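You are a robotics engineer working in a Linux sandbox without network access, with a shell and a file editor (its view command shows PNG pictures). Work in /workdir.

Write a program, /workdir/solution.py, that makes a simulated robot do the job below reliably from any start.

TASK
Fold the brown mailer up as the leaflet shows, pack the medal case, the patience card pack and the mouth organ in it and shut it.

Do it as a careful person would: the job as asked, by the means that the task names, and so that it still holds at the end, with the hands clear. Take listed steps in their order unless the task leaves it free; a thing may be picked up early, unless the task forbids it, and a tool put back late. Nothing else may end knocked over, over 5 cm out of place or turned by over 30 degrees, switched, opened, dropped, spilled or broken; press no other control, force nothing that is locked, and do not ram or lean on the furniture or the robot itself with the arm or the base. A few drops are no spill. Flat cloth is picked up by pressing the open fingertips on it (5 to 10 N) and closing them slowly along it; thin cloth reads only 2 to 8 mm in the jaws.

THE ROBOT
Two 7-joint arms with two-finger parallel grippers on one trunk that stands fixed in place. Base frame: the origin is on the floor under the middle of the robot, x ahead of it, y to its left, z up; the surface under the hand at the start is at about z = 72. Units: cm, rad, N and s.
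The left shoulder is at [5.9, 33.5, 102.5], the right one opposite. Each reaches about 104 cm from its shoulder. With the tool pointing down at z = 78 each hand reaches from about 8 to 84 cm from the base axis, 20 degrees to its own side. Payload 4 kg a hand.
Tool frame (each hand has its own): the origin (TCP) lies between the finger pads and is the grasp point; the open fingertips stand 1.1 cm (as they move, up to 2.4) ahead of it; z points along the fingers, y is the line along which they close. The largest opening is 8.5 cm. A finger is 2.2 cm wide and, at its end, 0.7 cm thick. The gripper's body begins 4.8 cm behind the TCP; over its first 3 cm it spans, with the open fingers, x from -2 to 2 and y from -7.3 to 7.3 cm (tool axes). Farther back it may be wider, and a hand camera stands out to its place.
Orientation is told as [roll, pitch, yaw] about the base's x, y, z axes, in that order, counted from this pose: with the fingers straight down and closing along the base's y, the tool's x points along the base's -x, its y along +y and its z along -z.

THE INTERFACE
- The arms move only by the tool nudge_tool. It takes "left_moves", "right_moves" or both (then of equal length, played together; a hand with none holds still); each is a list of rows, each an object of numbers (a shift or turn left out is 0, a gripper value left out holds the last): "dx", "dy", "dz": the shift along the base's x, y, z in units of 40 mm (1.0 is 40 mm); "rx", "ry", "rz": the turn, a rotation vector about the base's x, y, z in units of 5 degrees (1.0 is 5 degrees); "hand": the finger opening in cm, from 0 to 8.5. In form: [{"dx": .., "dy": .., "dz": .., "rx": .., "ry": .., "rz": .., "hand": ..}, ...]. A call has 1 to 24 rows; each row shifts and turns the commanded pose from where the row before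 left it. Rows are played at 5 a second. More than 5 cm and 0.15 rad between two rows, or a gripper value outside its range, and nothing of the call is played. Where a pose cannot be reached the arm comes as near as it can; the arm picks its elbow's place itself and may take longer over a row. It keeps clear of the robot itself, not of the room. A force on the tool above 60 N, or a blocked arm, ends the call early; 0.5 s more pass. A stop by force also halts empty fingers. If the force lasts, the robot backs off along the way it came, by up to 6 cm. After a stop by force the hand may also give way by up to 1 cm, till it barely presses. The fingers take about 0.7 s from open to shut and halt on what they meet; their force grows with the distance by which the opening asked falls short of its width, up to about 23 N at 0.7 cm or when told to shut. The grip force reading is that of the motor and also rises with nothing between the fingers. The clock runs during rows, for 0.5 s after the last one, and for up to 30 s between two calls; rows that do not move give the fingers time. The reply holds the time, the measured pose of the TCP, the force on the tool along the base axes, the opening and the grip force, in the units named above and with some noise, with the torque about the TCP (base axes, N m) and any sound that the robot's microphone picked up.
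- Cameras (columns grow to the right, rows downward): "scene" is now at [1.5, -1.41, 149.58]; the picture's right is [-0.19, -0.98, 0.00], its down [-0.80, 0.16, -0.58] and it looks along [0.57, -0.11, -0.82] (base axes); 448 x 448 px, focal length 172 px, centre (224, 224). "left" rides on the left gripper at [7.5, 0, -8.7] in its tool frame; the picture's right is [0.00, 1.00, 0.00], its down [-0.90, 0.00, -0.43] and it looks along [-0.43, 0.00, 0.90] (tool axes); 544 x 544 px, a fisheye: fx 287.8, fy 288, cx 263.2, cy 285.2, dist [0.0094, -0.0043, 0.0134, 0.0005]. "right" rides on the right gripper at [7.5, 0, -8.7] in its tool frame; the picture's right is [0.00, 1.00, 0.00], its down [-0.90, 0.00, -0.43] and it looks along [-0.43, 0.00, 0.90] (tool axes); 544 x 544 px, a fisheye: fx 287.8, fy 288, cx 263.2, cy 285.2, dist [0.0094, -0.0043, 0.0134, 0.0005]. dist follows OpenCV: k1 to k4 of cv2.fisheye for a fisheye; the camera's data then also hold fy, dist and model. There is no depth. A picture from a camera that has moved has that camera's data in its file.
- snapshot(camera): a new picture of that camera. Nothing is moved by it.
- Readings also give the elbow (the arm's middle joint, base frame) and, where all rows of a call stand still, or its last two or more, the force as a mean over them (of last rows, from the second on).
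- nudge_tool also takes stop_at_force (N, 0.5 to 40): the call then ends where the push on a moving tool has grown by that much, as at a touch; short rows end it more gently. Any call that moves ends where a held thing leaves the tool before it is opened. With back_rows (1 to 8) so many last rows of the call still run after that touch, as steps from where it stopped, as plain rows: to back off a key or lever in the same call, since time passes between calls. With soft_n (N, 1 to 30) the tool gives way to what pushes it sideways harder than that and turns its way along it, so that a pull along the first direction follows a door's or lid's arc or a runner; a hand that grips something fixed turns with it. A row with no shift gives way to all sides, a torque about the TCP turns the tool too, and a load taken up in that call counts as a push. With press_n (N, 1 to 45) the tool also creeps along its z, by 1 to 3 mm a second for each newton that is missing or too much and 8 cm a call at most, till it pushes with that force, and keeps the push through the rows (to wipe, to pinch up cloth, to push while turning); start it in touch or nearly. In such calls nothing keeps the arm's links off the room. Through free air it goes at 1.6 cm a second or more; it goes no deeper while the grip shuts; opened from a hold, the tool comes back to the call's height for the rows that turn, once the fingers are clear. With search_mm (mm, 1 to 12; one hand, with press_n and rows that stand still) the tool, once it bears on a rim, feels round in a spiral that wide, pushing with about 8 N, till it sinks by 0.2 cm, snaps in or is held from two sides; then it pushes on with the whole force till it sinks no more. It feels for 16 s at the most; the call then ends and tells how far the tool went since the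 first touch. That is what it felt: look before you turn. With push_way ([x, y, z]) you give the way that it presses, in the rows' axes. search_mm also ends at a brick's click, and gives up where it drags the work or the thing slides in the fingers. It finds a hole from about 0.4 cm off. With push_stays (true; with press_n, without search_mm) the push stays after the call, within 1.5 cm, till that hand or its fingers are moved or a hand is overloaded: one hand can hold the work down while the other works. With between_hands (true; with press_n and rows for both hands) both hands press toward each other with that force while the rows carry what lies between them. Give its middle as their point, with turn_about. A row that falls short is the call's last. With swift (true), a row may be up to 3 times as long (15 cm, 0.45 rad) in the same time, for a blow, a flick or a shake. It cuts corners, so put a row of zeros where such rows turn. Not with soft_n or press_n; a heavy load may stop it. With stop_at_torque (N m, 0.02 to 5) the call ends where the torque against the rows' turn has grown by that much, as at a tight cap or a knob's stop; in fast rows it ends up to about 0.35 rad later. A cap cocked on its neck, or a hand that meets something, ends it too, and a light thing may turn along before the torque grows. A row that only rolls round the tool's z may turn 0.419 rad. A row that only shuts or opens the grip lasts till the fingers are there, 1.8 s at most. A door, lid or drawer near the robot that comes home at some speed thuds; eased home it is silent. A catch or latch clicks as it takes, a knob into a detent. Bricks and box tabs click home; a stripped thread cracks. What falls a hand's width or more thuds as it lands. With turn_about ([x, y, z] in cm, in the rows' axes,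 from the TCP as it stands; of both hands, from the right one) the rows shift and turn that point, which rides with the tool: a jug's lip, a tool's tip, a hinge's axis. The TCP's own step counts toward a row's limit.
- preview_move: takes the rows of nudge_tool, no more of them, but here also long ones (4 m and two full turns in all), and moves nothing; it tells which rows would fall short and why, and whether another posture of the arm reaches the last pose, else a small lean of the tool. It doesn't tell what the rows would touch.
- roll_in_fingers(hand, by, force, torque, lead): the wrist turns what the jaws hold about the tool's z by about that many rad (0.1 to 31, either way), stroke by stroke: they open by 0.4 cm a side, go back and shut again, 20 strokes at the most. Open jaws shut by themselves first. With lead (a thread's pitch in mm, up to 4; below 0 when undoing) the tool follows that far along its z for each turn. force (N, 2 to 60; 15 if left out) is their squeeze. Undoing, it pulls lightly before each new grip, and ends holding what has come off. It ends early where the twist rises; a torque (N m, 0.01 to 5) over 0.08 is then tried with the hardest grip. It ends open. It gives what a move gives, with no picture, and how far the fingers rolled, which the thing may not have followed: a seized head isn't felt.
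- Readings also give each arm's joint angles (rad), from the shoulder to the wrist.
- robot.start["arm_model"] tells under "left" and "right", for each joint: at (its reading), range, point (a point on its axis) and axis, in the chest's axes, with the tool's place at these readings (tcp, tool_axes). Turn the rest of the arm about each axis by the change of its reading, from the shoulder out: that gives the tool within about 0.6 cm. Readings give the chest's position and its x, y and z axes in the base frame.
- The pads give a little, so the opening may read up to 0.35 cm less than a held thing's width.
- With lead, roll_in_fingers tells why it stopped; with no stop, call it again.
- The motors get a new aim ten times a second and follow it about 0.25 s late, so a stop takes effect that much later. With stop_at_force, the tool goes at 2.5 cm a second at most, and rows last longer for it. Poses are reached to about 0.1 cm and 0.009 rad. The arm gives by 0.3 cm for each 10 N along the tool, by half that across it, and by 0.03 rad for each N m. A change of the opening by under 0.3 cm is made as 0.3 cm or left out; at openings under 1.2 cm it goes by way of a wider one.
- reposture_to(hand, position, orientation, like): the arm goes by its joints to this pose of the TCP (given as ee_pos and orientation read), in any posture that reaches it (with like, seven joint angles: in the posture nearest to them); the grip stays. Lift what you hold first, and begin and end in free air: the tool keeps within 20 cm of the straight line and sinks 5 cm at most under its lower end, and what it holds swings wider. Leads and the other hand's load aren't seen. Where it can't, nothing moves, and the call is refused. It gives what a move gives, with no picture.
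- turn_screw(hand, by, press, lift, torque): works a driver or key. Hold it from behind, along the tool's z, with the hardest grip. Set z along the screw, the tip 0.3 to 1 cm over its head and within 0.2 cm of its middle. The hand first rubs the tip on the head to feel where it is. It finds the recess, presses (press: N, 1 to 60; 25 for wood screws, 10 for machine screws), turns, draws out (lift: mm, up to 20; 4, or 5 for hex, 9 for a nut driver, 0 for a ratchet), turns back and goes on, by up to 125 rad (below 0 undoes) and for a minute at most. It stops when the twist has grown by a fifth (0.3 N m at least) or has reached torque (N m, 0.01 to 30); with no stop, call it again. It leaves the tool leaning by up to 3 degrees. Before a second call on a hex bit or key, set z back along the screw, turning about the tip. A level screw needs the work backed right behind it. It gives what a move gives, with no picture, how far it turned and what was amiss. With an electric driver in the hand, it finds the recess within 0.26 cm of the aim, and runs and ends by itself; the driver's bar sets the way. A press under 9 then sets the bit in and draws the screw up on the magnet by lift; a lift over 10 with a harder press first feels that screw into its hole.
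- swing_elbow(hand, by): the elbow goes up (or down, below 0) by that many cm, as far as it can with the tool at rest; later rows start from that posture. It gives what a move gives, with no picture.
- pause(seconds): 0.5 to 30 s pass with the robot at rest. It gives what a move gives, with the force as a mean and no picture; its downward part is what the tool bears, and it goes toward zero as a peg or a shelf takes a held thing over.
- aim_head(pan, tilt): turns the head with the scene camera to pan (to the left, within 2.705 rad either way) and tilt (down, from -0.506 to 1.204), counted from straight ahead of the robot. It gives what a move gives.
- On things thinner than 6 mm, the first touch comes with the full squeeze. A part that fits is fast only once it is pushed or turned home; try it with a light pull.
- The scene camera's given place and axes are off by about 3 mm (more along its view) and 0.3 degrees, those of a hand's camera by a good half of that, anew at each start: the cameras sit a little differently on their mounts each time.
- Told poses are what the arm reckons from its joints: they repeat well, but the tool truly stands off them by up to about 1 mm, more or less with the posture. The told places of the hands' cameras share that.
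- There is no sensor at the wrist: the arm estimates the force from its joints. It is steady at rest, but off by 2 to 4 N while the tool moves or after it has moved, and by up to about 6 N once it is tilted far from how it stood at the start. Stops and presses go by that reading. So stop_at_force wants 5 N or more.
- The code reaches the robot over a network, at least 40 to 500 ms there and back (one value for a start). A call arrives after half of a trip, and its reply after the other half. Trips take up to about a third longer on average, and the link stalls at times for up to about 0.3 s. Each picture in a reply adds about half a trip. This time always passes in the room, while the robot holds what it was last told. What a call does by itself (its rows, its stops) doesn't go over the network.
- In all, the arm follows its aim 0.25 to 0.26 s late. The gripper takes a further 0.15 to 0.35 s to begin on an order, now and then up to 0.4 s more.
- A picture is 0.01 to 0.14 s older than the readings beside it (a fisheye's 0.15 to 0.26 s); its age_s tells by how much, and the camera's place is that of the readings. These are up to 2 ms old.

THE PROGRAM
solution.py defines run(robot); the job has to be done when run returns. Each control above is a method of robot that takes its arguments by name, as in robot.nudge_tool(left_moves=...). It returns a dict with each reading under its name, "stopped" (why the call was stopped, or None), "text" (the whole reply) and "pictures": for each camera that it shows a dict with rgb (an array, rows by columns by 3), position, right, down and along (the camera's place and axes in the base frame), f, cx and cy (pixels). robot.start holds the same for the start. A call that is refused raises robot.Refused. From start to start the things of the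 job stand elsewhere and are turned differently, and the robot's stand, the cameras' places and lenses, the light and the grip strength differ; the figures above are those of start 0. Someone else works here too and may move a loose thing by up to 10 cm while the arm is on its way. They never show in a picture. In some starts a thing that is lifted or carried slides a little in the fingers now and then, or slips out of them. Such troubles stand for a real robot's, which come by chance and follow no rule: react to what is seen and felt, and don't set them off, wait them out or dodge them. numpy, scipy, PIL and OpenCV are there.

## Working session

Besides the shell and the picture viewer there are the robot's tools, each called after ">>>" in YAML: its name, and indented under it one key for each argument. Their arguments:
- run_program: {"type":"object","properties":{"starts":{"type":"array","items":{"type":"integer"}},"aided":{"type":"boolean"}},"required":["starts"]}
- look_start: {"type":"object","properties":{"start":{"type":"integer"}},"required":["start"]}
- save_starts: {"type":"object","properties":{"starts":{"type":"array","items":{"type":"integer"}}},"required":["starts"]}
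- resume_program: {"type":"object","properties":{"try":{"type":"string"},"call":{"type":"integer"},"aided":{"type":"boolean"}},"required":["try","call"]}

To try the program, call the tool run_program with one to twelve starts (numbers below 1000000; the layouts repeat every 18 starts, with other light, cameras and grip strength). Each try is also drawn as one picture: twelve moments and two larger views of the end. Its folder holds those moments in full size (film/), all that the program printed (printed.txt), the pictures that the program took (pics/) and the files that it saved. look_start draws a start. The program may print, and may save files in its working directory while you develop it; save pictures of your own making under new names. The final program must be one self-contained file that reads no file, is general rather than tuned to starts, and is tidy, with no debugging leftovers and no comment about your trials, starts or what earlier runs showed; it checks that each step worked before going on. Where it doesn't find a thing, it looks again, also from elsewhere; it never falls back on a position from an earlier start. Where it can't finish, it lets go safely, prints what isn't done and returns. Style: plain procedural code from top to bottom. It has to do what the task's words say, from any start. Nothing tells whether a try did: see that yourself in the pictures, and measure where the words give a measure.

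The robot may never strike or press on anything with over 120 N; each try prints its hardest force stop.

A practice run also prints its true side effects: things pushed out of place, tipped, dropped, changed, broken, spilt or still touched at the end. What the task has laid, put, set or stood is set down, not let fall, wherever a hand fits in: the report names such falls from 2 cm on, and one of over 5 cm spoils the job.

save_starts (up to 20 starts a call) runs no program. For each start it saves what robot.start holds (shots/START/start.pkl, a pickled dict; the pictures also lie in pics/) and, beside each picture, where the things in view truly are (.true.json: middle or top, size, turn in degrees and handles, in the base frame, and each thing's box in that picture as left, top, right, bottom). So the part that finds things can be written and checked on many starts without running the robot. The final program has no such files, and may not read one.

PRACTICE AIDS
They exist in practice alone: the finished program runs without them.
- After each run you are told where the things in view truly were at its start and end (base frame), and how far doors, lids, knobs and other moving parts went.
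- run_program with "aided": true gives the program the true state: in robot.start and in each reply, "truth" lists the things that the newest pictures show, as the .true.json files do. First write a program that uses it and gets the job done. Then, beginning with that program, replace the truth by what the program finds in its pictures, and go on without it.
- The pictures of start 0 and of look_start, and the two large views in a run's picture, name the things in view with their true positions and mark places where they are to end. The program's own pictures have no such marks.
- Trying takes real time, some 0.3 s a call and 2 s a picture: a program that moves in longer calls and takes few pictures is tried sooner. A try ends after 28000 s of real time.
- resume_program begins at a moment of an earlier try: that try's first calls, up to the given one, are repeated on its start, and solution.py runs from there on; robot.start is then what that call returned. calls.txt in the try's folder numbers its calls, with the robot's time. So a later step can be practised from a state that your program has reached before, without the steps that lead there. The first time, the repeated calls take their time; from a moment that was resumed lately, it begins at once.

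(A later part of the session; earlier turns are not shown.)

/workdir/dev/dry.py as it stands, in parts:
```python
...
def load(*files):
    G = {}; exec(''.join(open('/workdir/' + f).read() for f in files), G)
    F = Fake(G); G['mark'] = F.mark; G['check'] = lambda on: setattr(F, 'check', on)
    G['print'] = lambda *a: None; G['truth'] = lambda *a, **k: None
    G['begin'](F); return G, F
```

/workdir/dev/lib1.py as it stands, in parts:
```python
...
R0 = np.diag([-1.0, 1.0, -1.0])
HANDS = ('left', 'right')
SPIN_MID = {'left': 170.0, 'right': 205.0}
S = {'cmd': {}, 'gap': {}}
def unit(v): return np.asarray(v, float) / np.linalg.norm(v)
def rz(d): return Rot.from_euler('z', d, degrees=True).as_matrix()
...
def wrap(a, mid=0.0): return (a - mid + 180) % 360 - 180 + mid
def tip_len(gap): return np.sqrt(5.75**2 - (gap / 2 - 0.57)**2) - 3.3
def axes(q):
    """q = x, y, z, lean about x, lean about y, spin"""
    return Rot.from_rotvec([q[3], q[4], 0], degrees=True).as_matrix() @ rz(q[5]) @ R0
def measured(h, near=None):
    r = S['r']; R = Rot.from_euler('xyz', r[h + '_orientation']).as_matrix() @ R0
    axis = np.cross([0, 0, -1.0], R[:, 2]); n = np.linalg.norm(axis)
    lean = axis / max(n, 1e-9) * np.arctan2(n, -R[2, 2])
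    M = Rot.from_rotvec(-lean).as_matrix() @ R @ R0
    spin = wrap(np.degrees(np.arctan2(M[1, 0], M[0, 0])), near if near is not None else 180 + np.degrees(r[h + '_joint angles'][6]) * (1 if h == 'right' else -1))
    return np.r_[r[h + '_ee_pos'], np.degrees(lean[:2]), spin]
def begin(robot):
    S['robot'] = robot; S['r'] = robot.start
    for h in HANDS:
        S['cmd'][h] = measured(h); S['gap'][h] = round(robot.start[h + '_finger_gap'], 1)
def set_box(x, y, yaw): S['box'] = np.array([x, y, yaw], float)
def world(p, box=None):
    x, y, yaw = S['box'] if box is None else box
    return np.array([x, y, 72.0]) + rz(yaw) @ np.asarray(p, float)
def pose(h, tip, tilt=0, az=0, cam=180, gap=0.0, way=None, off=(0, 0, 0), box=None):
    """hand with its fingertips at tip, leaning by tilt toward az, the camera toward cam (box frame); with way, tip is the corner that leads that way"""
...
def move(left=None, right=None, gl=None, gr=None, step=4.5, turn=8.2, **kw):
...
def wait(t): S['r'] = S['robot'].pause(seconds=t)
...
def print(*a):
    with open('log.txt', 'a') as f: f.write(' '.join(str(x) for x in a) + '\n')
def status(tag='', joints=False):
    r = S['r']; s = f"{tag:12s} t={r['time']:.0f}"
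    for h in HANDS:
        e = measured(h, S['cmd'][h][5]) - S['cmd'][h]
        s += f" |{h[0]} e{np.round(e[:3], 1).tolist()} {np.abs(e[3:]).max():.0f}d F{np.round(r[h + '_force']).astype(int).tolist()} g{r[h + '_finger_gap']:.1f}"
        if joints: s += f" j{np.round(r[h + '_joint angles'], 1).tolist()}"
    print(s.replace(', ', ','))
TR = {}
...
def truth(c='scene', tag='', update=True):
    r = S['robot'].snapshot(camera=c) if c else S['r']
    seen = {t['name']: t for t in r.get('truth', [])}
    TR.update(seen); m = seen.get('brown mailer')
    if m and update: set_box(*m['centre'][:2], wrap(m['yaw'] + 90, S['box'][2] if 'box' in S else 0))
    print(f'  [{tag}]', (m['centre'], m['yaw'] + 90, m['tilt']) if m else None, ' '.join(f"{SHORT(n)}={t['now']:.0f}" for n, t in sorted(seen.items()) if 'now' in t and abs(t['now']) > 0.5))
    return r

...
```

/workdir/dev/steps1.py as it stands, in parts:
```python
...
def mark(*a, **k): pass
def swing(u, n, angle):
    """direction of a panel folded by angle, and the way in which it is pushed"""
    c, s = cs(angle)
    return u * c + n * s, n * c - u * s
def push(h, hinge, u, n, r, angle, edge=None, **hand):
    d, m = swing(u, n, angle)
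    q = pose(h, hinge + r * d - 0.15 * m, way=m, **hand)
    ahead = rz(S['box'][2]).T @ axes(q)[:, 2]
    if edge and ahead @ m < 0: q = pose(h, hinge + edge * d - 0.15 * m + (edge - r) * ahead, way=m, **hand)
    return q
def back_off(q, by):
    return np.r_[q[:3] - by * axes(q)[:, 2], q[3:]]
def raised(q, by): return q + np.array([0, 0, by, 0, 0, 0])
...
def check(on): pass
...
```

```bash
cd /workdir; python3 - <<'E'
s=open('dev/lib1.py').read()
a=s.index("def measured("); b=s.index("def begin(")
s=s[:a]+'''def as_pose(p, R, near):
    axis = np.cross([0, 0, -1.0], R[:, 2]); n = np.linalg.norm(axis)
    lean = axis / max(n, 1e-9) * np.arctan2(n, -R[2, 2])
    M = Rot.from_rotvec(-lean).as_matrix() @ R @ R0
    return np.r_[p, np.degrees(lean[:2]), wrap(np.degrees(np.arctan2(M[1, 0], M[0, 0])), near)]
def measured(h, near=None):
    r = S['r']; R = Rot.from_euler('xyz', r[h + '_orientation']).as_matrix() @ R0
    return as_pose(r[h + '_ee_pos'], R, near if near is not None else 180 + np.degrees(r[h + '_joint angles'][6]) * (1 if h == 'right' else -1))
def reach(h, q): return np.linalg.norm(q[:3] - 30.95 * axes(q)[:, 2] - [5.9, 33.5 if h == 'left' else -33.5, 102.5])
'''+s[b:]
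open('dev/lib1.py','w').write(s)
E
cat > dev/steps2.py <<'E'
SIZE = {'medal case': (9.0, 5.0, 1.7), 'patience card pack': (6.8, 4.7, 1.7), 'mouth organ': (10.0, 2.7, 1.9)}
def holding(name, foot, yaw, lean, roll, high):
    """right hand on a thing whose underside has its middle at foot; the hand leans along the thing by lean, and the thing rolls with it"""
    turn = rz(yaw) @ Rot.from_euler('x', roll, degrees=True).as_matrix()
    R = turn @ Rot.from_euler('y', -lean, degrees=True).as_matrix() @ R0
    tip = foot + turn @ [0.5 * np.tan(np.radians(lean)), 0, high + 1.1 * np.sin(np.radians(lean))]
    return as_pose(tip - tip_len(SIZE[name][1]) * R[:, 2], R, SPIN_MID['right'])
def pack(name, y):
    length, width, height = SIZE[name]
    t = TR[name]; foot = np.r_[t['centre'][:2], t['foot_top_z'][0]]
    high = 0.45 if y else 0.75
    most = np.degrees(np.arcsin(0.7 / width))
    options = [(yaw, lean, roll) for yaw in (t['yaw'], t['yaw'] + 180) for lean in (12, 18, 24) for roll in (0, -most / 2, most / 2, -most, most)]
    def cost(o):
        q = holding(name, foot, *o, high)
        return 20 * max(0, reach('right', q) - 69) + o[1] + 3 * abs(o[2]) + abs(q[5] - wrap(S['box'][2], SPIN_MID['right'])) / 20
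    yaw, lean, roll = min(options, key=cost); print(name, yaw, lean, roll)
    grasp = holding(name, foot + [0, 0, width / 2 * abs(np.sin(np.radians(roll)))], yaw, lean, roll, high)
    over = lambda q, z: raised(q, z - q[2])
    check(False); move(right=[over(S['cmd']['right'], max(87, S['cmd']['right'][2])), over(grasp, 87), raised(grasp, 3)], gr=width + 2.4); move(right=[grasp], step=1.5); move(gr=0); status('grasp'); check(True)
    tip = 24 * np.sign(y)
    place = holding(name, world([0.3, y, 0.35 + width / 2 * abs(np.sin(np.radians(tip)))]), S['box'][2], lean, tip, high)
    out = rz(S['box'][2]) @ unit([0, -np.tan(np.radians(tip)), 1])
    entry = place + np.r_[out * 9, 0, 0, 0]
    S['robot'].g['right'] = width if hasattr(S['robot'], 'g') else 0
    g = width if hasattr(S['robot'], 'g') else None
    move(right=[over(grasp, 86), over(entry, max(86, entry[2])), entry], gr=g); status('entry'); truth('right', update=False)
    move(right=[place], step=1.2); status('placed')
    move(gr=width + 0.8); move(right=[entry]); truth('right', 'packed'); show_items()
def show_items():
    for n in SIZE:
        if n in TR: print('   ', n, np.round(rz(S['box'][2]).T @ (np.array(TR[n]['centre']) - world([0, 0, 0])), 1), round(wrap(TR[n]['yaw'] - S['box'][2])), TR[n]['tilt'])
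def press_tops():
    for side in (1, -1):
        at = lambda z: pose('left', [0, 9.15 * side, z], 10, 180, 180)
        move(left=[at(11), at(8.5)], gl=0); r = move(left=[at(6.7)], step=0.5); status('top'); truth(tag='top', update=False); move(left=[at(11)])
    truth(tag='tops')
def park(h):
    side = 1 if h == 'left' else -1
    q = S['cmd'][h]; up = raised(q, max(0, 90 - q[2]))
    move(**{h: [up, np.array([42, 15 + 32 * side, 95, 0, 0, q[5]])]})
def on_lid(s, y, back=85):
    return np.array([5.9, y, 0.15]) + (7.3 + s) * swing(X, Z, back)[0]
def hold_lid():
    q = pose('left', on_lid(8.0, 7.2, 88), 58, 90, 90)
    q = turned(q, 'left', 90)
    move(left=[back_off(q, 11), q], gl=6); mark(None, back=88); move(gl=0); status('lid held')
def turned(q, h, by): return q
def flap():
    up, inward = swing(X, Z, 88)
    def at(a):
        return push('right', on_lid(11.45, -2.5, 88), up, inward, 5.0, a, 6.55, tilt=np.interp(a, [0, 120], [25, 45]), az=np.interp(a, [0, 120], [240, 210]), cam=180)
    move(right=[raised(S['cmd']['right'], 102 - S['cmd']['right'][2]), raised(at(-18), 5), at(-18)], gr=0); mark('flap')
    move(right=[at(a) for a in np.linspace(-18, 124, 13)[1:]]); status('flap'); truth(tag='flap', update=False); wait(3)
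    move(right=[at(90), back_off(at(60), 3)]); mark(None); truth(tag='flap', update=False)
def wing(h, side, back, top):
    up, inward = swing(X, Z, back)
    def at(a):
        skew = side * np.interp(a, [0, 90], [0, 15])
        return push(h, on_lid(5.0, 8.7 * side, back), side * Y, inward, 4.9, a, 6.3, tilt=62, az=90 * side + skew, cam=180 + skew)
    name = 'wing' + ('L' if side > 0 else 'R')
    start = back_off(at(-28), 6)
    move(**{h: [start + np.r_[rz(S['box'][2]) @ [-10, 2 * side, 4], 0, 0, 0], start, at(-28)], 'g' + h[0]: 0}); mark(name)
    move(**{h: [at(a) for a in np.linspace(-28, top, 15)[1:]]}); status(name); truth(tag=name, update=False); wait(4)
    move(**{h: [at(125), at(95), back_off(at(80), 7)]}); mark(None); truth(tag=name, update=False)
def hold_front_right():
    q = pose('right', [-5.9, -3, 4.3], 15, 270, 270)
    move(right=[back_off(q, 9) + np.r_[rz(S['box'][2]) @ [-3, -4, 0], 0, 0, 0], back_off(q, 6), q], gr=4); move(gr=0); status('front held')
def straddle(lid, flap, tilt, deep):
    """hand astride the flap's crease, one fingertip on the lid and one on the flap; and its opening"""
    along, _ = swing(X, Z, 180 - lid); hang, _ = swing(X, Z, 180 - lid + flap)
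    crease = np.array([5.9, 0, 7.45]) + 11.45 * along + 0.15 * unit(along - hang) / np.cos(np.radians(flap / 2))
    ahead, _ = swing(-Z, X, tilt)
    ends = [crease + d * deep / (d @ ahead) for d in (-along, hang)]
    gap = float(np.linalg.norm(ends[0] - ends[1]))
    return pose('right', (ends[0] + ends[1]) / 2, tilt, 180, 270, min(gap, 8.5)), gap
E
python3 - <<'E'
import sys; sys.path.insert(0,'/workdir/dev')
from dry import *
G,F=load('dev/lib1.py','dev/steps1.py','dev/steps2.py')
exec('''
set_box(51,20,25)
for lid,fl,tilt,deep in [(85,65,-40,2.6),(75,65,-35,2.6),(70,70,-28,2.8),(60,80,-15,3.2),(55,90,-8,3.5),(50,100,0,3.8),(45,110,8,3.8),(40,114,14,3.8),(34,114,18,3.8),(27,112,20,3.4)]:
    q,g=straddle(lid,fl,tilt,deep); __builtins__['print'](lid,fl,tilt,round(g,1),round(reach('right',q)),np.round(q))
''',G)
E
```

```text
85 65 -40 9.7 91 [ 53.  21.  91. -17.  36. 115.]
75 65 -35 8.7 88 [ 52.  21.  90. -15.  32. 115.]
70 70 -28 8.4 85 [ 51.  20.  89. -12.  25. 115.]
60 80 -15 7.8 78 [ 50.  20.  88.  -6.  14. 115.]
55 90 -8 7.0 74 [ 50.  20.  87.  -3.   7. 115.]
50 100 0 6.4 70 [ 50.  19.  86.  -0.  -0. 115.]
45 110 8 5.3 66 [ 49.  19.  86.   3.  -7. 115.]
40 114 14 5.0 63 [ 49.  19.  86.   6. -13. 115.]
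34 114 18 5.0 60 [ 49.  19.  85.   8. -16. 115.]
27 112 20 4.8 59 [ 48.  19.  84.   8. -18. 115.]
```

```bash
cd /workdir; python3 - <<'E'
s=open('dev/steps2.py').read()
a=s.index("def hold_lid"); b=s.index("def wing(")
s=s[:a]+'''def hold_lid():
    q = pose('left', on_lid(7.6, 7.4, 86), 48, 90, 90)
    move(left=[back_off(q, 12), q], gl=5); mark(None, back=86); move(gl=0); status('lid held')
def flap():
    up, inward = swing(X, Z, 86)
    def at(a):
        return push('right', on_lid(11.45, -3, 86), up, inward, 4.8, a, 6.55, tilt=np.interp(a, [0, 120], [35, 45]), az=np.interp(a, [0, 120], [235, 205]), cam=np.interp(a, [0, 120], [190, 200]))
    move(right=[raised(S['cmd']['right'], 102 - S['cmd']['right'][2]), raised(at(-15), 3.5), at(-15)], gr=0); mark('flap')
    move(right=[at(a) for a in np.linspace(-15, 122, 13)[1:]]); status('flap'); truth(tag='flap', update=False); wait(3)
    move(right=[at(90), at(55), back_off(at(55), 4)]); mark(None); truth(tag='flap', update=False)
'''+s[b:s.index("def straddle")]+'''def backstop():
    at = lambda x, z: pose('left', [x, 1.5, z], 42, 25, 25, 6.0, way=-X)
    move(left=[at(9, 4) + np.r_[rz(S['box'][2]) @ [3, 16, 8], 0, 0, 0], at(9, 4), at(6.3, 3.5)], gl=6); status('backstop')
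def on_flap(lid, flap):
    along, _ = swing(X, Z, 180 - lid); hang, inward = swing(X, Z, 180 - lid + flap)
    tilt = np.interp(flap - lid, [-30, 85], [12, 50])
    across, _ = swing(X, Z, tilt)
    corner = 0.7 * np.clip(8 * across @ inward, -1, 1)
    point = np.array([6.1, 0, 7.45]) + 11.45 * along + (3.9 - corner) * hang - 0.15 * inward
    return pose('right', point - corner * across, tilt, 180, 270)
def tuck():
    start = on_flap(95, 58)
    move(right=[raised(S['cmd']['right'], 6) + np.r_[rz(S['box'][2]) @ [-4, 0, 0], 0, 0, 0], raised(start, 3) + np.r_[rz(S['box'][2]) @ [-6, 0, 0], 0, 0, 0], raised(start, 2), start], gr=0); check(False)
    for part in ([(88, 68), (81, 70), (75, 72), (68, 74), (62, 77)], [(58, 83), (54, 90), (51, 97), (48, 103), (45, 109), (43, 113)], [(40, 115), (37, 116), (34, 116), (31, 115), (27, 113)]):
        move(right=[on_flap(*k) for k in part], step=1.0); status('tuck'); truth('right', tag=str(part[-1]), update=False); truth(update=False)
    def on_top(lid):
        along, down = swing(X, Z, 180 - lid)
        return pose('right', np.array([6.0, 0, 7.45]) + 9.0 * along - 0.15 * down, 10, 180, 270, way=down)
    q = back_off(S['cmd']['right'], 2.5)
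    move(right=[q, raised(q, 7), on_top(42)]); truth(tag='let go', update=False)
    move(right=[on_top(a) for a in range(35, -4, -3)], step=1.0); status('pressed'); truth(tag='pressed', update=False); wait(4)
    move(right=[on_top(20), raised(on_top(20), 8)]); truth(tag='shut', update=False)
def shut():
    hold_lid(); flap(); wing('right', -1, 86, 160)
    move(gl=5); move(left=[back_off(S['cmd']['left'], 12)])
    hold_front_right(); wing('left', 1, 82, 165)
    move(gr=4); backstop(); tuck()
    move(left=[back_off(S['cmd']['left'], 8)]); wait(3); truth(tag='end'); truth('right', tag='end'); truth('left', tag='end')
'''
s=s.replace("    S['robot'].g['right'] = width if hasattr(S['robot'], 'g') else 0\n","")
open('dev/steps2.py','w').write(s)
E
sed -i 's#cat dev/lib1.py dev/steps1.py >#cat dev/lib1.py dev/steps1.py dev/steps2.py >#' mk
cat > /tmp/t2.py <<'E'
import sys; sys.path.insert(0,'/workdir/dev')
from dry import *
G,F=load('dev/lib1.py','dev/steps1.py','dev/steps2.py')
F.mark(None,front=90,back=84,**{k+s:90 for k in ('frontear','backear','outer','top','inner') for s in 'LR'})
exec('''
set_box(51,20,25)
for n,c,y in (('medal case',[68.6,-22.4,74],-147),('patience card pack',[63.1,-14.3,74],-161),('mouth organ',[59,-5.7,74.1],-145)): TR[n]=dict(centre=c,yaw=y,foot_top_z=[73.2,0],tilt=0)
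press_tops(); park('left')
pack('medal case',5.25); pack('patience card pack',-5.3); pack('mouth organ',0)
shut()
''',G)
cv2.imwrite('/workdir/pics/dry.png',np.vstack(F.pics))
E
python3 /tmp/t2.py | cut -c1-330
```

```text
  1 t=2 n=6 l:38-52  
  2 t=4 n=4 l:38-38 l:outerL/pad=-0.0@3 l:topL/pad=-0.0@3 l:innerL/pad=-0.0@3 l:outerL/finger=-0.0@3 l:topL/finger=0.02@2 l:innerL/finger=0.52@3 l:frontearL/pad=0.44@3 
  3 t=4 n=1 l:39-39  
  4 t=6 n=6 l:41-52  
  5 t=8 n=4 l:51-51 l:outerR/pad=-0.0@3 l:topR/pad=-0.0@3 l:innerR/pad=-0.0@3 l:outerR/finger=-0.0@3 l:topR/finger=0.02@3 l:innerR/finger=0.52@3 l:frontearR/pad=0.44@3 
  6 t=9 n=1 l:52-52  
  7 t=12 n=11 l:44-53  
  8 t=17 n=24 r:58-58  
  9 t=22 n=19 r:58-59  
 10 t=23 n=2 r:58-58  
 11 t=24 n=1 r:58-58  
 12 t=30 n=24 r:57-59  
 13 t=35 n=23 r:57-61  
 14 t=37 n=8 r:60-61  
 15 t=38 n=1 r:61-61 r:innerL/finger=0.38@0 
 16 t=40 n=3 r:60-61  
 17 t=45 n=24 r:61-68  
 18 t=47 n=3 r:67-69  
 19 t=48 n=2 r:67-67  
 20 t=49 n=1 r:67-67  
 21 t=54 n=24 r:65-70  
 22 t=55 n=2 r:71-71!  
 23 t=58 n=8 r:68-71  
 24 t=59 n=1 r:68-68 r:innerR/finger=0.46@0 
 25 t=60 n=2 r:69-71  
 26 t=62 n=9 r:54-71!  
 27 t=63 n=2 r:53-53  
 28 t=64 n=1 r:53-53  
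 29 t=67 n=11 r:54-66  
 30 t=70 n=8 r:64-65  
 31 t=71 n=1 r:64-64  
 32 t=72 n=2 r:65-65  
 33 t=77 n=24 l:45-46  
 34 t=81 n=13 l:43-46  
 35 t=82 n=1 l:43-43 l:lid/pad=-0.0@0 l:lid/knuckle=0.39@0 l:lid/finger=0.37@0 l:wingL/pad=-0.0@0 l:wingL/pivot=0.09@0 l:wingL/knuckle=-0.0@0 l:wingL/finger=0.38@0 
 36 t=84 n=9 r:66-71 l:lid/pad=-0.0@8 l:lid/knuckle=0.39@0 l:lid/finger=0.37@0 l:wingL/pad=-0.0@8 l:wingL/pivot=0.09@8 l:wingL/knuckle=-0.0@8 l:wingL/finger=0.38@8 
 37 t=87 n=12 r:50-67 angle=-122.0@11 l:lid/pad=-0.0@11 l:lid/knuckle=0.39@0 l:lid/finger=0.37@0 l:wingL/pad=-0.0@11 l:wingL/pivot=0.09@11 l:wingL/knuckle=-0.0@11 l:wingL/finger=0.38@11 l:flap/finger=0.46@11 pad,finger
 38 t=92 n=3 r:52-56 angle=-90.0@0 l:lid/pad=-0.0@2 l:lid/knuckle=0.39@0 l:lid/finger=0.37@0 l:wingL/pad=-0.0@2 l:wingL/pivot=0.09@2 l:wingL/knuckle=-0.0@2 l:wingL/finger=0.38@2 pad
 39 t=95 n=12 r:56-77! l:lid/pad=-0.0@11 l:lid/knuckle=0.39@0 l:lid/finger=0.37@0 l:wingL/pad=-0.0@11 l:wingL/pivot=0.09@11 l:wingL/knuckle=-0.0@11 l:wingL/finger=0.38@11 
 40 t=101 n=24 r:72-74! angle=-8.52@17 l:lid/pad=-0.0@23 l:lid/knuckle=0.39@0 l:lid/finger=0.37@0 l:wingL/pad=-0.0@23 l:wingL/pivot=0.09@23 l:wingL/knuckle=-0.0@23 l:wingL/finger=0.38@23 finger
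 41 t=106 n=24 r:66-72! angle=-39.14@23 l:lid/pad=-0.0@23 l:lid/knuckle=0.39@0 l:lid/finger=0.37@0 l:wingL/pad=-0.0@23 l:wingL/pivot=0.09@23 l:wingL/knuckle=-0.0@23 l:wingL/finger=0.38@23 pad,finger
 42 t=109 n=9 r:57-64 angle=-160.0@8 l:lid/pad=-0.0@8 l:lid/knuckle=0.39@0 l:lid/finger=0.37@0 l:wingL/pad=-0.0@8 l:wingL/pivot=0.09@8 l:wingL/knuckle=-0.0@8 l:wingL/finger=0.38@8 r:flap/elbow=0.11@8 pad
 43 t=114 n=4 r:58-60 angle=-125.0@0 l:lid/pad=-0.0@3 l:lid/knuckle=0.39@0 l:lid/finger=0.37@0 l:wingL/pad=-0.0@3 l:wingL/pivot=0.09@3 l:wingL/knuckle=-0.0@3 l:wingL/finger=0.38@3 pad
 44 t=115 n=1 l:43-43  
 45 t=117 n=3 l:43-46  
 46 t=122 n=24 r:57-60  
 47 t=126 n=13 r:57-61  
 48 t=127 n=1 r:61-61 r:front/pad=-0.0@0 r:front/pivot=0.36@0 r:front/knuckle=0.25@0 r:front/finger=0.55@0 
 49 t=132 n=24 l:42-46 r:front/pad=-0.0@23 r:front/pivot=0.36@23 r:front/knuckle=0.25@23 r:front/finger=0.55@23 
 50 t=136 n=14 l:41-50 r:front/pad=-0.0@13 r:front/pivot=0.36@13 r:front/knuckle=0.25@13 r:front/finger=0.55@13 
 51 t=139 n=14 l:30-47 angle=-174.85@13 r:front/pad=-0.0@13 r:front/pivot=0.36@13 r:front/knuckle=0.25@13 r:front/finger=0.55@13 l:flap/elbow=-0.0@13 l:lid/pad=0.4@13 l:lid/knuckle=0.55@13 l:lid/finger=0.5@13 l:wingL/knuckle=0.43@13 pad,finger
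 52 t=145 n=4 l:30-34 angle=-131.79@0 r:front/pad=-0.0@3 r:front/pivot=0.36@3 r:front/knuckle=0.25@3 r:front/finger=0.55@3 pad
 53 t=146 n=1 r:61-61  
 54 t=152 n=24 l:35-64  
 55 t=154 n=10 l:66-70 l:back/pad=0.0@9 l:back/finger=0.06@9 
 56 t=157 n=9 r:58-72! l:back/pad=0.0@0 l:back/finger=0.06@0 r:front/pad=0.35@0 r:front/finger=0.07@0 
 57 t=160 n=11 r:56-70  
 58 t=162 n=8 r:47-55  
 59 t=164 n=5 r:44-46  
 60 t=166 n=8 r:43-67  
 61 t=170 n=14 r:63-66  
 62 t=175 n=3 r:65-67  
 63 t=176 n=2 l:70-72!  
```

```bash
cd /workdir; python3 - <<'E'
s=open('dev/lib1.py').read()
s=s.replace("'right': 205.0","'right': 215.0")
open('dev/lib1.py','w').write(s)
s=open('dev/steps2.py').read()
s=s.replace("degrees=True).as_matrix() @ R0\n    tip = foot","degrees=True).as_matrix() @ rz(180) @ R0\n    tip = foot")
s=s.replace("high = 0.45 if y else 0.75","high = 0.25 if y else 0.5")
s=s.replace("for lean in (12, 18, 24)","for lean in (24,)").replace("abs(q[5] - wrap(S['box'][2], SPIN_MID['right'])) / 20","abs(q[5] - 200) / 20")
s=s.replace("cam=np.interp(a, [0, 120], [190, 200])","cam=np.interp(a, [0, 120], [10, 20])")
s=s.replace("skew = side * np.interp(a, [0, 90], [0, 15])","skew = 10 if side > 0 else -22")
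s=s.replace("on_lid(5.0, 8.7 * side, back), side * Y, inward, 4.9, a, 6.3, tilt=62, az=90 * side + skew, cam=180 + skew)","on_lid(4.6, 8.7 * side, back), side * Y, inward, 4.9, a, 6.3, tilt=68, az=90 * side + skew, cam=skew)")
s=s.replace("[x, 1.5, z], 42, 25, 25, 6.0","[x, 3, z], 45, 45, 20, 6.0")
s=s.replace("[-30, 85], [12, 50]","[-30, 85], [20, 52]")
s=s.replace("move(right=[raised(S['cmd']['right'], 6) + np.r_[rz(S['box'][2]) @ [-4, 0, 0], 0, 0, 0], raised","move(right=[back_off(S['cmd']['right'], 5), raised")
open('dev/steps2.py','w').write(s)
E
sed -i 's/set_box(51,20,25)/set_box(49,20.1,10)/' /tmp/t2.py; python3 /tmp/t2.py | sed 's/l:\(lid\|wingL\)\/[a-z]*=[-0-9.]*@[0-9]* //g; s/r:front\/[a-z]*=[-0-9.]*@[0-9]* //g' | tail -n +7 | cut -c1-250
```

```text
  7 t=12 n=11 l:43-49  
  8 t=17 n=22 r:52-58  
  9 t=18 n=2 r:52-52  
 10 t=19 n=1 r:52-52  
 11 t=23 n=15 r:49-53  
 12 t=25 n=8 r:53-54 r:innerL/elbow=0.5@7 r:innerL/pivot=0.5@7 r:innerL/finger=0.58@7 
 13 t=26 n=1 r:54-54 r:topL/elbow=0.39@0 r:topL/pivot=0.39@0 r:innerL/elbow=0.39@0 r:innerL/pivot=0.37@0 r:innerL/finger=0.28@0 
 14 t=28 n=3 r:52-53  
 15 t=31 n=12 r:47-53  
 16 t=32 n=2 r:47-47  
 17 t=33 n=1 r:47-47  
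 18 t=36 n=13 r:47-69  
 19 t=38 n=8 r:65-68 r:innerR/elbow=0.58@7 r:innerR/pivot=0.59@7 
 20 t=39 n=1 r:65-65 r:topR/elbow=0.43@0 r:topR/pivot=0.43@0 r:innerR/elbow=0.34@0 r:innerR/pivot=0.34@0 r:innerR/finger=0.36@0 
 21 t=41 n=3 r:66-69  
 22 t=44 n=10 r:47-69  
 23 t=45 n=2 r:47-47  
 24 t=46 n=1 r:47-47  
 25 t=49 n=11 r:47-61  
 26 t=51 n=8 r:60-60  
 27 t=52 n=1 r:60-60  
 28 t=53 n=2 r:60-60  
 29 t=59 n=24 l:45-51  
 30 t=62 n=13 l:49-53  
 31 t=63 n=1 l:49-49 
 32 t=65 n=9 r:61-66 
 33 t=69 n=12 r:49-61 angle=-122.0@11 l:flap/finger=0.46@11 pad,finger
 34 t=73 n=3 r:49-52 angle=-90.0@0 pad
 35 t=76 n=13 r:39-52 
 36 t=80 n=14 r:43-51 angle=-160.0@13 pad,finger
 37 t=86 n=4 r:41-44 angle=-125.0@0 pad
 38 t=87 n=1 l:49-49  
 39 t=88 n=3 l:50-53  
 40 t=92 n=15 r:41-57  
 41 t=93 n=1 r:57-57 
 42 t=97 n=16 l:47-54 
 43 t=100 n=14 l:41-51 angle=-174.98@13 l:flap/elbow=0.56@13 pad,finger
 44 t=106 n=4 l:41-46 angle=-131.54@0 pad
 45 t=107 n=1 r:57-57  
 46 t=111 n=14 l:48-72! l:back/pad=0.0@13 l:back/finger=0.01@13 
 47 t=113 n=9 r:57-68 l:back/pad=0.0@0 l:back/finger=0.01@0 
 48 t=116 n=11 r:57-67  
 49 t=118 n=8 r:51-56  
 50 t=120 n=5 r:50-51  
 51 t=123 n=9 r:49-67  
 52 t=126 n=14 r:64-66  
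 53 t=132 n=3 r:65-67  
 54 t=133 n=2 l:67-69  
```

```bash
cd /workdir; ls; cat mk; cat lg; cat dev/lib1.py
```

```text
__pycache__
dev
lg
mk
pics
runs
shots
solution.py
start0
tab.py
#!/bin/bash
# usage: ./mk <<EOF (body of main)
cd /workdir; cat dev/lib1.py dev/steps1.py dev/steps2.py > solution.py; echo "def main(robot):" >> solution.py; sed 's/^/    /' >> solution.py; python3 -m py_compile solution.py; date
#!/bin/bash
cd /workdir; date; for d in $(ls -d runs/*|tail -${1:-1}); do echo $d $(tail -1 $d/calls.txt); cat $d/log.txt | cut -c1-250; done
import numpy as np, cv2
from scipy.spatial.transform import Rotation as Rot
R0 = np.diag([-1.0, 1.0, -1.0])
HANDS = ('left', 'right')
SPIN_MID = {'left': 170.0, 'right': 215.0}
S = {'cmd': {}, 'gap': {}}
def unit(v): return np.asarray(v, float) / np.linalg.norm(v)
def rz(d): return Rot.from_euler('z', d, degrees=True).as_matrix()
def cs(d): return np.cos(np.radians(d)), np.sin(np.radians(d))
def wrap(a, mid=0.0): return (a - mid + 180) % 360 - 180 + mid
def tip_len(gap): return np.sqrt(5.75**2 - (gap / 2 - 0.57)**2) - 3.3
def axes(q):
    """q = x, y, z, lean about x, lean about y, spin"""
    return Rot.from_rotvec([q[3], q[4], 0], degrees=True).as_matrix() @ rz(q[5]) @ R0
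def as_pose(p, R, near):
    axis = np.cross([0, 0, -1.0], R[:, 2]); n = np.linalg.norm(axis)
    lean = axis / max(n, 1e-9) * np.arctan2(n, -R[2, 2])
    M = Rot.from_rotvec(-lean).as_matrix() @ R @ R0
    return np.r_[p, np.degrees(lean[:2]), wrap(np.degrees(np.arctan2(M[1, 0], M[0, 0])), near)]
def measured(h, near=None):
    r = S['r']; R = Rot.from_euler('xyz', r[h + '_orientation']).as_matrix() @ R0
    return as_pose(r[h + '_ee_pos'], R, near if near is not None else 180 + np.degrees(r[h + '_joint angles'][6]) * (1 if h == 'right' else -1))
def reach(h, q): return np.linalg.norm(q[:3] - 30.95 * axes(q)[:, 2] - [5.9, 33.5 if h == 'left' else -33.5, 102.5])
def begin(robot):
    S['robot'] = robot; S['r'] = robot.start
    for h in HANDS:
        S['cmd'][h] = measured(h); S['gap'][h] = round(robot.start[h + '_finger_gap'], 1)
def set_box(x, y, yaw): S['box'] = np.array([x, y, yaw], float)
def world(p, box=None):
    x, y, yaw = S['box'] if box is None else box
    return np.array([x, y, 72.0]) + rz(yaw) @ np.asarray(p, float)
def pose(h, tip, tilt=0, az=0, cam=180, gap=0.0, way=None, off=(0, 0, 0), box=None):
    """hand with its fingertips at tip, leaning by tilt toward az, the camera toward cam (box frame); with way, tip is the corner that leads that way"""
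    yaw = (S['box'] if box is None else box)[2]
    c, s = cs(az + yaw)
    q = np.array([0, 0, 0, -tilt * s, tilt * c, wrap(cam + yaw - 180, SPIN_MID[h])])
    R = axes(q); off = np.array(off, float) + [0, 0, tip_len(gap)]
    if way is not None:
        w = np.clip(R.T @ rz(yaw) @ unit(way) * 12, -1, 1)
        off += [1.1 * w[0], (gap / 2 + 0.7) * w[1], 0]
    q[:3] = world(tip, box) - R @ off
    return q
def row_of(a, b, gap):
    w = Rot.from_matrix(axes(b) @ axes(a).T).as_rotvec(degrees=True)
    row = dict(zip(('dx', 'dy', 'dz', 'rx', 'ry', 'rz'), map(float, np.r_[(b[:3] - a[:3]) / 4, w / 5])))
    if gap is not None: row['hand'] = float(gap)
    return row
def rows_needed(a, b, step, turn):
    Rs = [axes(a + t * (b - a)) for t in np.linspace(0, 1, 9)]
    swing = 8 * max(Rot.from_matrix(B @ A.T).magnitude() for A, B in zip(Rs, Rs[1:]))
    return int(np.ceil(max(np.linalg.norm(b[:3] - a[:3]) / step, np.degrees(swing) / turn, 1e-6)))
def move(left=None, right=None, gl=None, gr=None, step=4.5, turn=8.2, **kw):
    gaps = {'left': gl, 'right': gr}
    ways = {h: list(w) if w is not None else [S['cmd'][h]] for h, w in zip(HANDS, (left, right)) if w is not None or gaps[h] is not None}
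    rows = {h: [S['cmd'][h]] for h in ways}
    for i in range(max(map(len, ways.values()))):
        legs = {h: (rows[h][-1], w[min(i, len(w) - 1)]) for h, w in ways.items()}
        k = max(rows_needed(a, b, step, turn) for a, b in legs.values())
        for h, (a, b) in legs.items(): rows[h] += [a + (b - a) * (j + 1) / k for j in range(k)]
    for h in ways:
        if gaps[h] is not None: S['gap'][h] = gaps[h]
    total = len(rows[h])
    for i in range(0, total - 1, 24):
        part = {h: rows[h][i:i + 25] for h in ways}
        r = S['r'] = S['robot'].nudge_tool(**{h + '_moves': [row_of(a, b, gaps[h]) for a, b in zip(p, p[1:])] for h, p in part.items()}, **kw)
        for h in ways: S['cmd'][h] = part[h][-1]
        notes = [l for l in r['text'].split('\n') if not l.startswith(('time:', 'left_', 'right_', 'chest', 'head pan', 'left joints allow', 'right joints allow', 'stopped in', 'stops so far'))]
        if notes: print('NOTE', notes)
        if 'out of reach' in r['text']: status('short', True); raise RuntimeError('out of reach')
        if r['stopped']:
            print('STOPPED', r['stopped'][:90])
            for h in ways: S['cmd'][h] = measured(h, S['cmd'][h][5])
            if 'passed its limit' in r['stopped']: status('force', True); raise RuntimeError(r['stopped'])
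            if 'left the tool' not in r['stopped']: break
            k = min(i + int(r['stopped'].split('row ')[1].split()[0]), total - 1)
            return move(*[rows[h][k:] if h in ways else None for h in HANDS], gl, gr, step, turn, **kw)
    return r
def wait(t): S['r'] = S['robot'].pause(seconds=t)
# ---- dev
def print(*a):
    with open('log.txt', 'a') as f: f.write(' '.join(str(x) for x in a) + '\n')
def status(tag='', joints=False):
    r = S['r']; s = f"{tag:12s} t={r['time']:.0f}"
    for h in HANDS:
        e = measured(h, S['cmd'][h][5]) - S['cmd'][h]
        s += f" |{h[0]} e{np.round(e[:3], 1).tolist()} {np.abs(e[3:]).max():.0f}d F{np.round(r[h + '_force']).astype(int).tolist()} g{r[h + '_finger_gap']:.1f}"
        if joints: s += f" j{np.round(r[h + '_joint angles'], 1).tolist()}"
    print(s.replace(', ', ','))
TR = {}
SHORT = lambda n: ''.join(w[0] for w in n.replace('brown mailer ', '').split()).upper()
def truth(c='scene', tag='', update=True):
    r = S['robot'].snapshot(camera=c) if c else S['r']
    seen = {t['name']: t for t in r.get('truth', [])}
    TR.update(seen); m = seen.get('brown mailer')
    if m and update: set_box(*m['centre'][:2], wrap(m['yaw'] + 90, S['box'][2] if 'box' in S else 0))
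    print(f'  [{tag}]', (m['centre'], m['yaw'] + 90, m['tilt']) if m else None, ' '.join(f"{SHORT(n)}={t['now']:.0f}" for n, t in sorted(seen.items()) if 'now' in t and abs(t['now']) > 0.5))
    return r

def run(robot):
    import traceback
    begin(robot)
    try: main(robot)
    except Exception: print(traceback.format_exc()[-500:])
```

```bash
cd /workdir; cat dev/steps1.py
```

```text
X, Y, Z = np.eye(3)
DOWN = -Z
REST = 82.0
def mark(*a, **k): pass
def swing(u, n, angle):
    """direction of a panel folded by angle, and the way in which it is pushed"""
    c, s = cs(angle)
    return u * c + n * s, n * c - u * s
def push(h, hinge, u, n, r, angle, edge=None, **hand):
    d, m = swing(u, n, angle)
    q = pose(h, hinge + r * d - 0.15 * m, way=m, **hand)
    ahead = rz(S['box'][2]).T @ axes(q)[:, 2]
    if edge and ahead @ m < 0: q = pose(h, hinge + edge * d - 0.15 * m + (edge - r) * ahead, way=m, **hand)
    return q
def back_off(q, by):
    return np.r_[q[:3] - by * axes(q)[:, 2], q[3:]]
def raised(q, by): return q + np.array([0, 0, by, 0, 0, 0])
GRIP = 6.0
EDGE = 40.0
def boxes(a, b, turn=20):
    n = int(abs(b[2] - a[2]) / turn) + 1
    return [a + (b - a) * i / n for i in range(1, n + 1)]
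def shove(y):
    a = S['box'].copy()
    yaw = a[2] + np.clip(25 - a[2], 0, 2.5 * (a[0] - 49))
    c, s = cs(yaw)
    b = np.array([EDGE - 3.8 + 13.2 * c + 5 * abs(s), y, yaw])
    def pin(h, out, z, box=None):
        side = 1 if h == 'left' else -1
        if h == 'left': return pose(h, [7.05 + out, side * (15.65 + out), z], cam=0, box=box)
        return pose(h, [5.9 + out, side * (15.65 + out), z], 25, 180, 0, way=DOWN, box=box)
    move(*[[pin(h, 1.2, 6)] for h in HANDS], gl=0, gr=0); truth(tag='above')
    move(*[[pin(h, 1.2, 1), pin(h, 1.2, -0.15), pin(h, 0, -0.15)] + [pin(h, 0, -0.15, k) for k in boxes(a, b)] for h in HANDS], step=1.5); status('shoved', True)
    set_box(*b); print('want', np.round(b, 1))
    move(*[[pin(h, 0.6, 0.5), pin(h, 0.6, 6)] for h in HANDS])
def front_wall():
    x, y, yaw = S['box']
    along = float(np.clip(yaw, -5, 5))
    az = np.clip(180 + np.degrees(np.arcsin(np.clip((world([-13.2, along, 0])[1] - 12) / 24, 0, 0.85))), max(205, yaw + 180), 240) - yaw
    hand = dict(tilt=57, az=az, cam=az - 180)
    at = lambda a: push('right', np.array([-5.9, along, 0.15]), -X, Z, 5.8, a, 7.3, **hand)
    hold = lambda z: pose('left', [4.2, 0, z], cam=0, gap=GRIP)
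    start = back_off(at(-10), 4)
    move(left=[hold(3), hold(-1.0)], right=[raised(start, 9), start], gl=GRIP, gr=0); status('held', True); mark('front')
    move(right=[at(a) for a in range(-10, 131, 10)]); move(right=[at(a) for a in range(132, 159, 2)]); status('front 140', True); truth(tag='front 140', update=False); wait(4)
    move(right=[at(a) for a in (140, 120, 100, 75)] + [back_off(at(75), 10)]); mark(None)
def pinch(z=4.3, cam=270, box=None, lean=0, y=0): return pose('left', [-5.9, y, z], lean, cam, cam, box=box)
def take_front(cam, y=0, lean=0, over=13):
    S['grip'] = dict(cam=cam, y=y, lean=lean)
    top = [raised(q, max(0, 72 + over - q[2])) for q in (S['cmd']['left'], back_off(pinch(**S['grip']), 6.5))]
    move(left=top + [back_off(pinch(**S['grip']), 6.5), pinch(**S['grip'])], gl=5.5); mark(None, front=90); move(gl=0); status('pinched')
def let_go_front():
    move(gl=4.0); mark(None, front=REST); move(left=[back_off(S['cmd']['left'], 6.5)])
def slide(*stops):
    way, a = [], S['box']
    for b in stops: way += boxes(a, np.array(b, float)); a = way[-1]
    qs = [pinch(box=k, **S['grip']) for k in way]; spin = S['cmd']['left'][5]
    for q in qs: q[5] = spin = wrap(q[5], spin)
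    check(False); move(left=qs, step=3.0); check(True)
    set_box(*a)
def check(on): pass
def back_wall():
    hand = dict(tilt=50, az=0, cam=180)
    at = lambda a: push('left', np.array([5.9, 5.0, 0.15]), X, Z, 23.3, a, 25.3, **hand)
    hold = lambda z: pose('right', [-1, 16.4, z], 48, 90, 270, GRIP, way=DOWN)
    start = back_off(at(-4), 4.5)
    move(left=[raised(start, 12), start], right=[hold(10), hold(2)], gl=0, gr=GRIP); move(right=[hold(-0.9)]); status('held', True); mark('back')
    move(left=[at(a) for a in np.linspace(-4, 141, 21)]); status('back 140', True); truth(tag='back 140', update=False); wait(4)
    move(left=[at(a) for a in np.linspace(141, 70, 8)[1:]] + [back_off(at(70), 5)]); mark(None)
    move(right=[hold(6)])
def ears(side):
    for end, lean, first in ((-1, 90, -42), (1, 69, -24)):
        up, inward = swing(end * X, Z, lean)
        hinge = np.array([5.9 * end, 9.48 * side, 0.15]) + 3.3 * up
        def at(a):
            skew = side * np.interp(a, [0, 90], [0, 13]) * (end > 0)
            return push('right', hinge, side * Y, inward, 3.9, a, 5.3, tilt=55, az=90 * side + skew, cam=180 + skew)
        name = ('front' if end < 0 else 'back') + 'ear' + ('L' if side > 0 else 'R')
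        move(right=[back_off(at(first), 5.5), at(first)], gr=0); mark(name)
        move(right=[at(a) for a in np.linspace(first, 150, 13)[1:]]); status(name); truth(tag=name, update=False); wait(4)
        move(right=[at(120), at(90), back_off(at(80), 7)]); mark(None)
    truth(tag='ears', update=False)
def side_wall(side):
    out = side * Y
    def finger(tip, tilt, way):
        """the hand with the end of its inner finger at tip"""
        q = pose('right', tip, tilt, 90 * side, 180, WIDE)
        c, s = cs(tilt); inner = -out * c + Z * s
        q[:3] -= rz(S['box'][2]) @ inner * (WIDE / 2 + 0.35 + 0.35 * np.clip(12 * inner @ way, -1, 1))
        return q
    def lift(a):
        d, m = swing(out, Z, a); tilt = 55
        return finger(9.82 * out + 0.15 * Z + np.interp(a, [0, 30], [13.8, 12.6]) * d - 0.15 * m, tilt, m)
    def roll(a):
        d, m = swing(Z, -out, a)
        return finger(np.interp(a, [0, 90], [9.8, 9.2]) * out + 7.45 * Z + np.interp(a, [0, 90, 160], [5.3, 4.8, 4.8]) * d - 0.15 * m, np.interp(a, [0, 90, 160], [55, 25, 0]), m)
    n = 'L' if side > 0 else 'R'
    start = lift(-8) + np.r_[rz(S['box'][2]) @ out * 2.5, 0, 0, 0]
    move(right=[raised(start, 7), start, lift(-8)], gr=WIDE); mark('outer' + n); status('under')
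    move(right=[lift(a) for a in range(0, 91, 10)]); status('lifted', True); truth(tag='lifted', update=False); mark(None, **{'outer' + n: 90}); check(False)
    for stretch in ((15, 30, 45, 60, 75, 90), (105, 120, 135, 150, 160)):
        move(right=[roll(a) for a in stretch], step=1.5); status('roll', True); truth('right', tag='roll', update=False)
    move(right=[pose('right', 9.2 * out + 0.75 * Z, 0, 0, 180, 2.0)], gr=5.0, step=1.5); truth(tag='centred', update=False)
    move(gr=0); status('squeezed'); truth('right', tag='squeezed', update=False)
    move(gr=4); move(right=[raised(S['cmd']['right'], 9)]); truth(tag='side', update=False)
WIDE = 6.0
def take_flap(side, lean=12):
    cam = 180 + 90 * side
    def at(a, r=22.3): return pose('left', np.array([5.9, -3 * side, 0.15]) + r * swing(X, Z, a)[0], lean, cam, cam)
    start = at(70, 21.5)
    move(left=[raised(S['cmd']['left'], max(0, 101 - S['cmd']['left'][2])), raised(start, 5.5), start], gl=8.5)
    check(False); move(left=[at(80), at(90)], gl=4); move(gl=0); mark(None, back=90); check(True); status('flap held')
def let_go_flap():
    move(gl=4); move(left=[back_off(S['cmd']['left'], 6)])
def park_right():
    move(right=[raised(S['cmd']['right'], max(0, 92 - S['cmd']['right'][2])), np.array([36, -8, 95, 0, 0, S['cmd']['right'][5]])])
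def fold_up():
    front_wall(); truth()
    take_front(270); slide((55,32,60),(57.5,27,135)); let_go_front(); truth()
    back_wall(); truth()
    move(right=[back_off(S['cmd']['right'], 7)], gr=0)
    take_front(90, over=29); truth()
    ears(1)
    move(right=[back_off(S['cmd']['right'], 9)])
    slide((57,33,160),(57,33,270),(54.5,28,312)); truth()
    ears(-1)
    let_go_front(); take_flap(-1); truth(update=False)
    side_wall(-1)
    park_right()
    let_go_flap(); truth()
    take_front(270, -3, 10, over=29)
    slide((57,30,400),(54.5,28,495)); set_box(54.5,28,135); truth()
    side_wall(1)
    park_right()
    slide((52,24,70),(49,20,0)); let_go_front(); truth()
```

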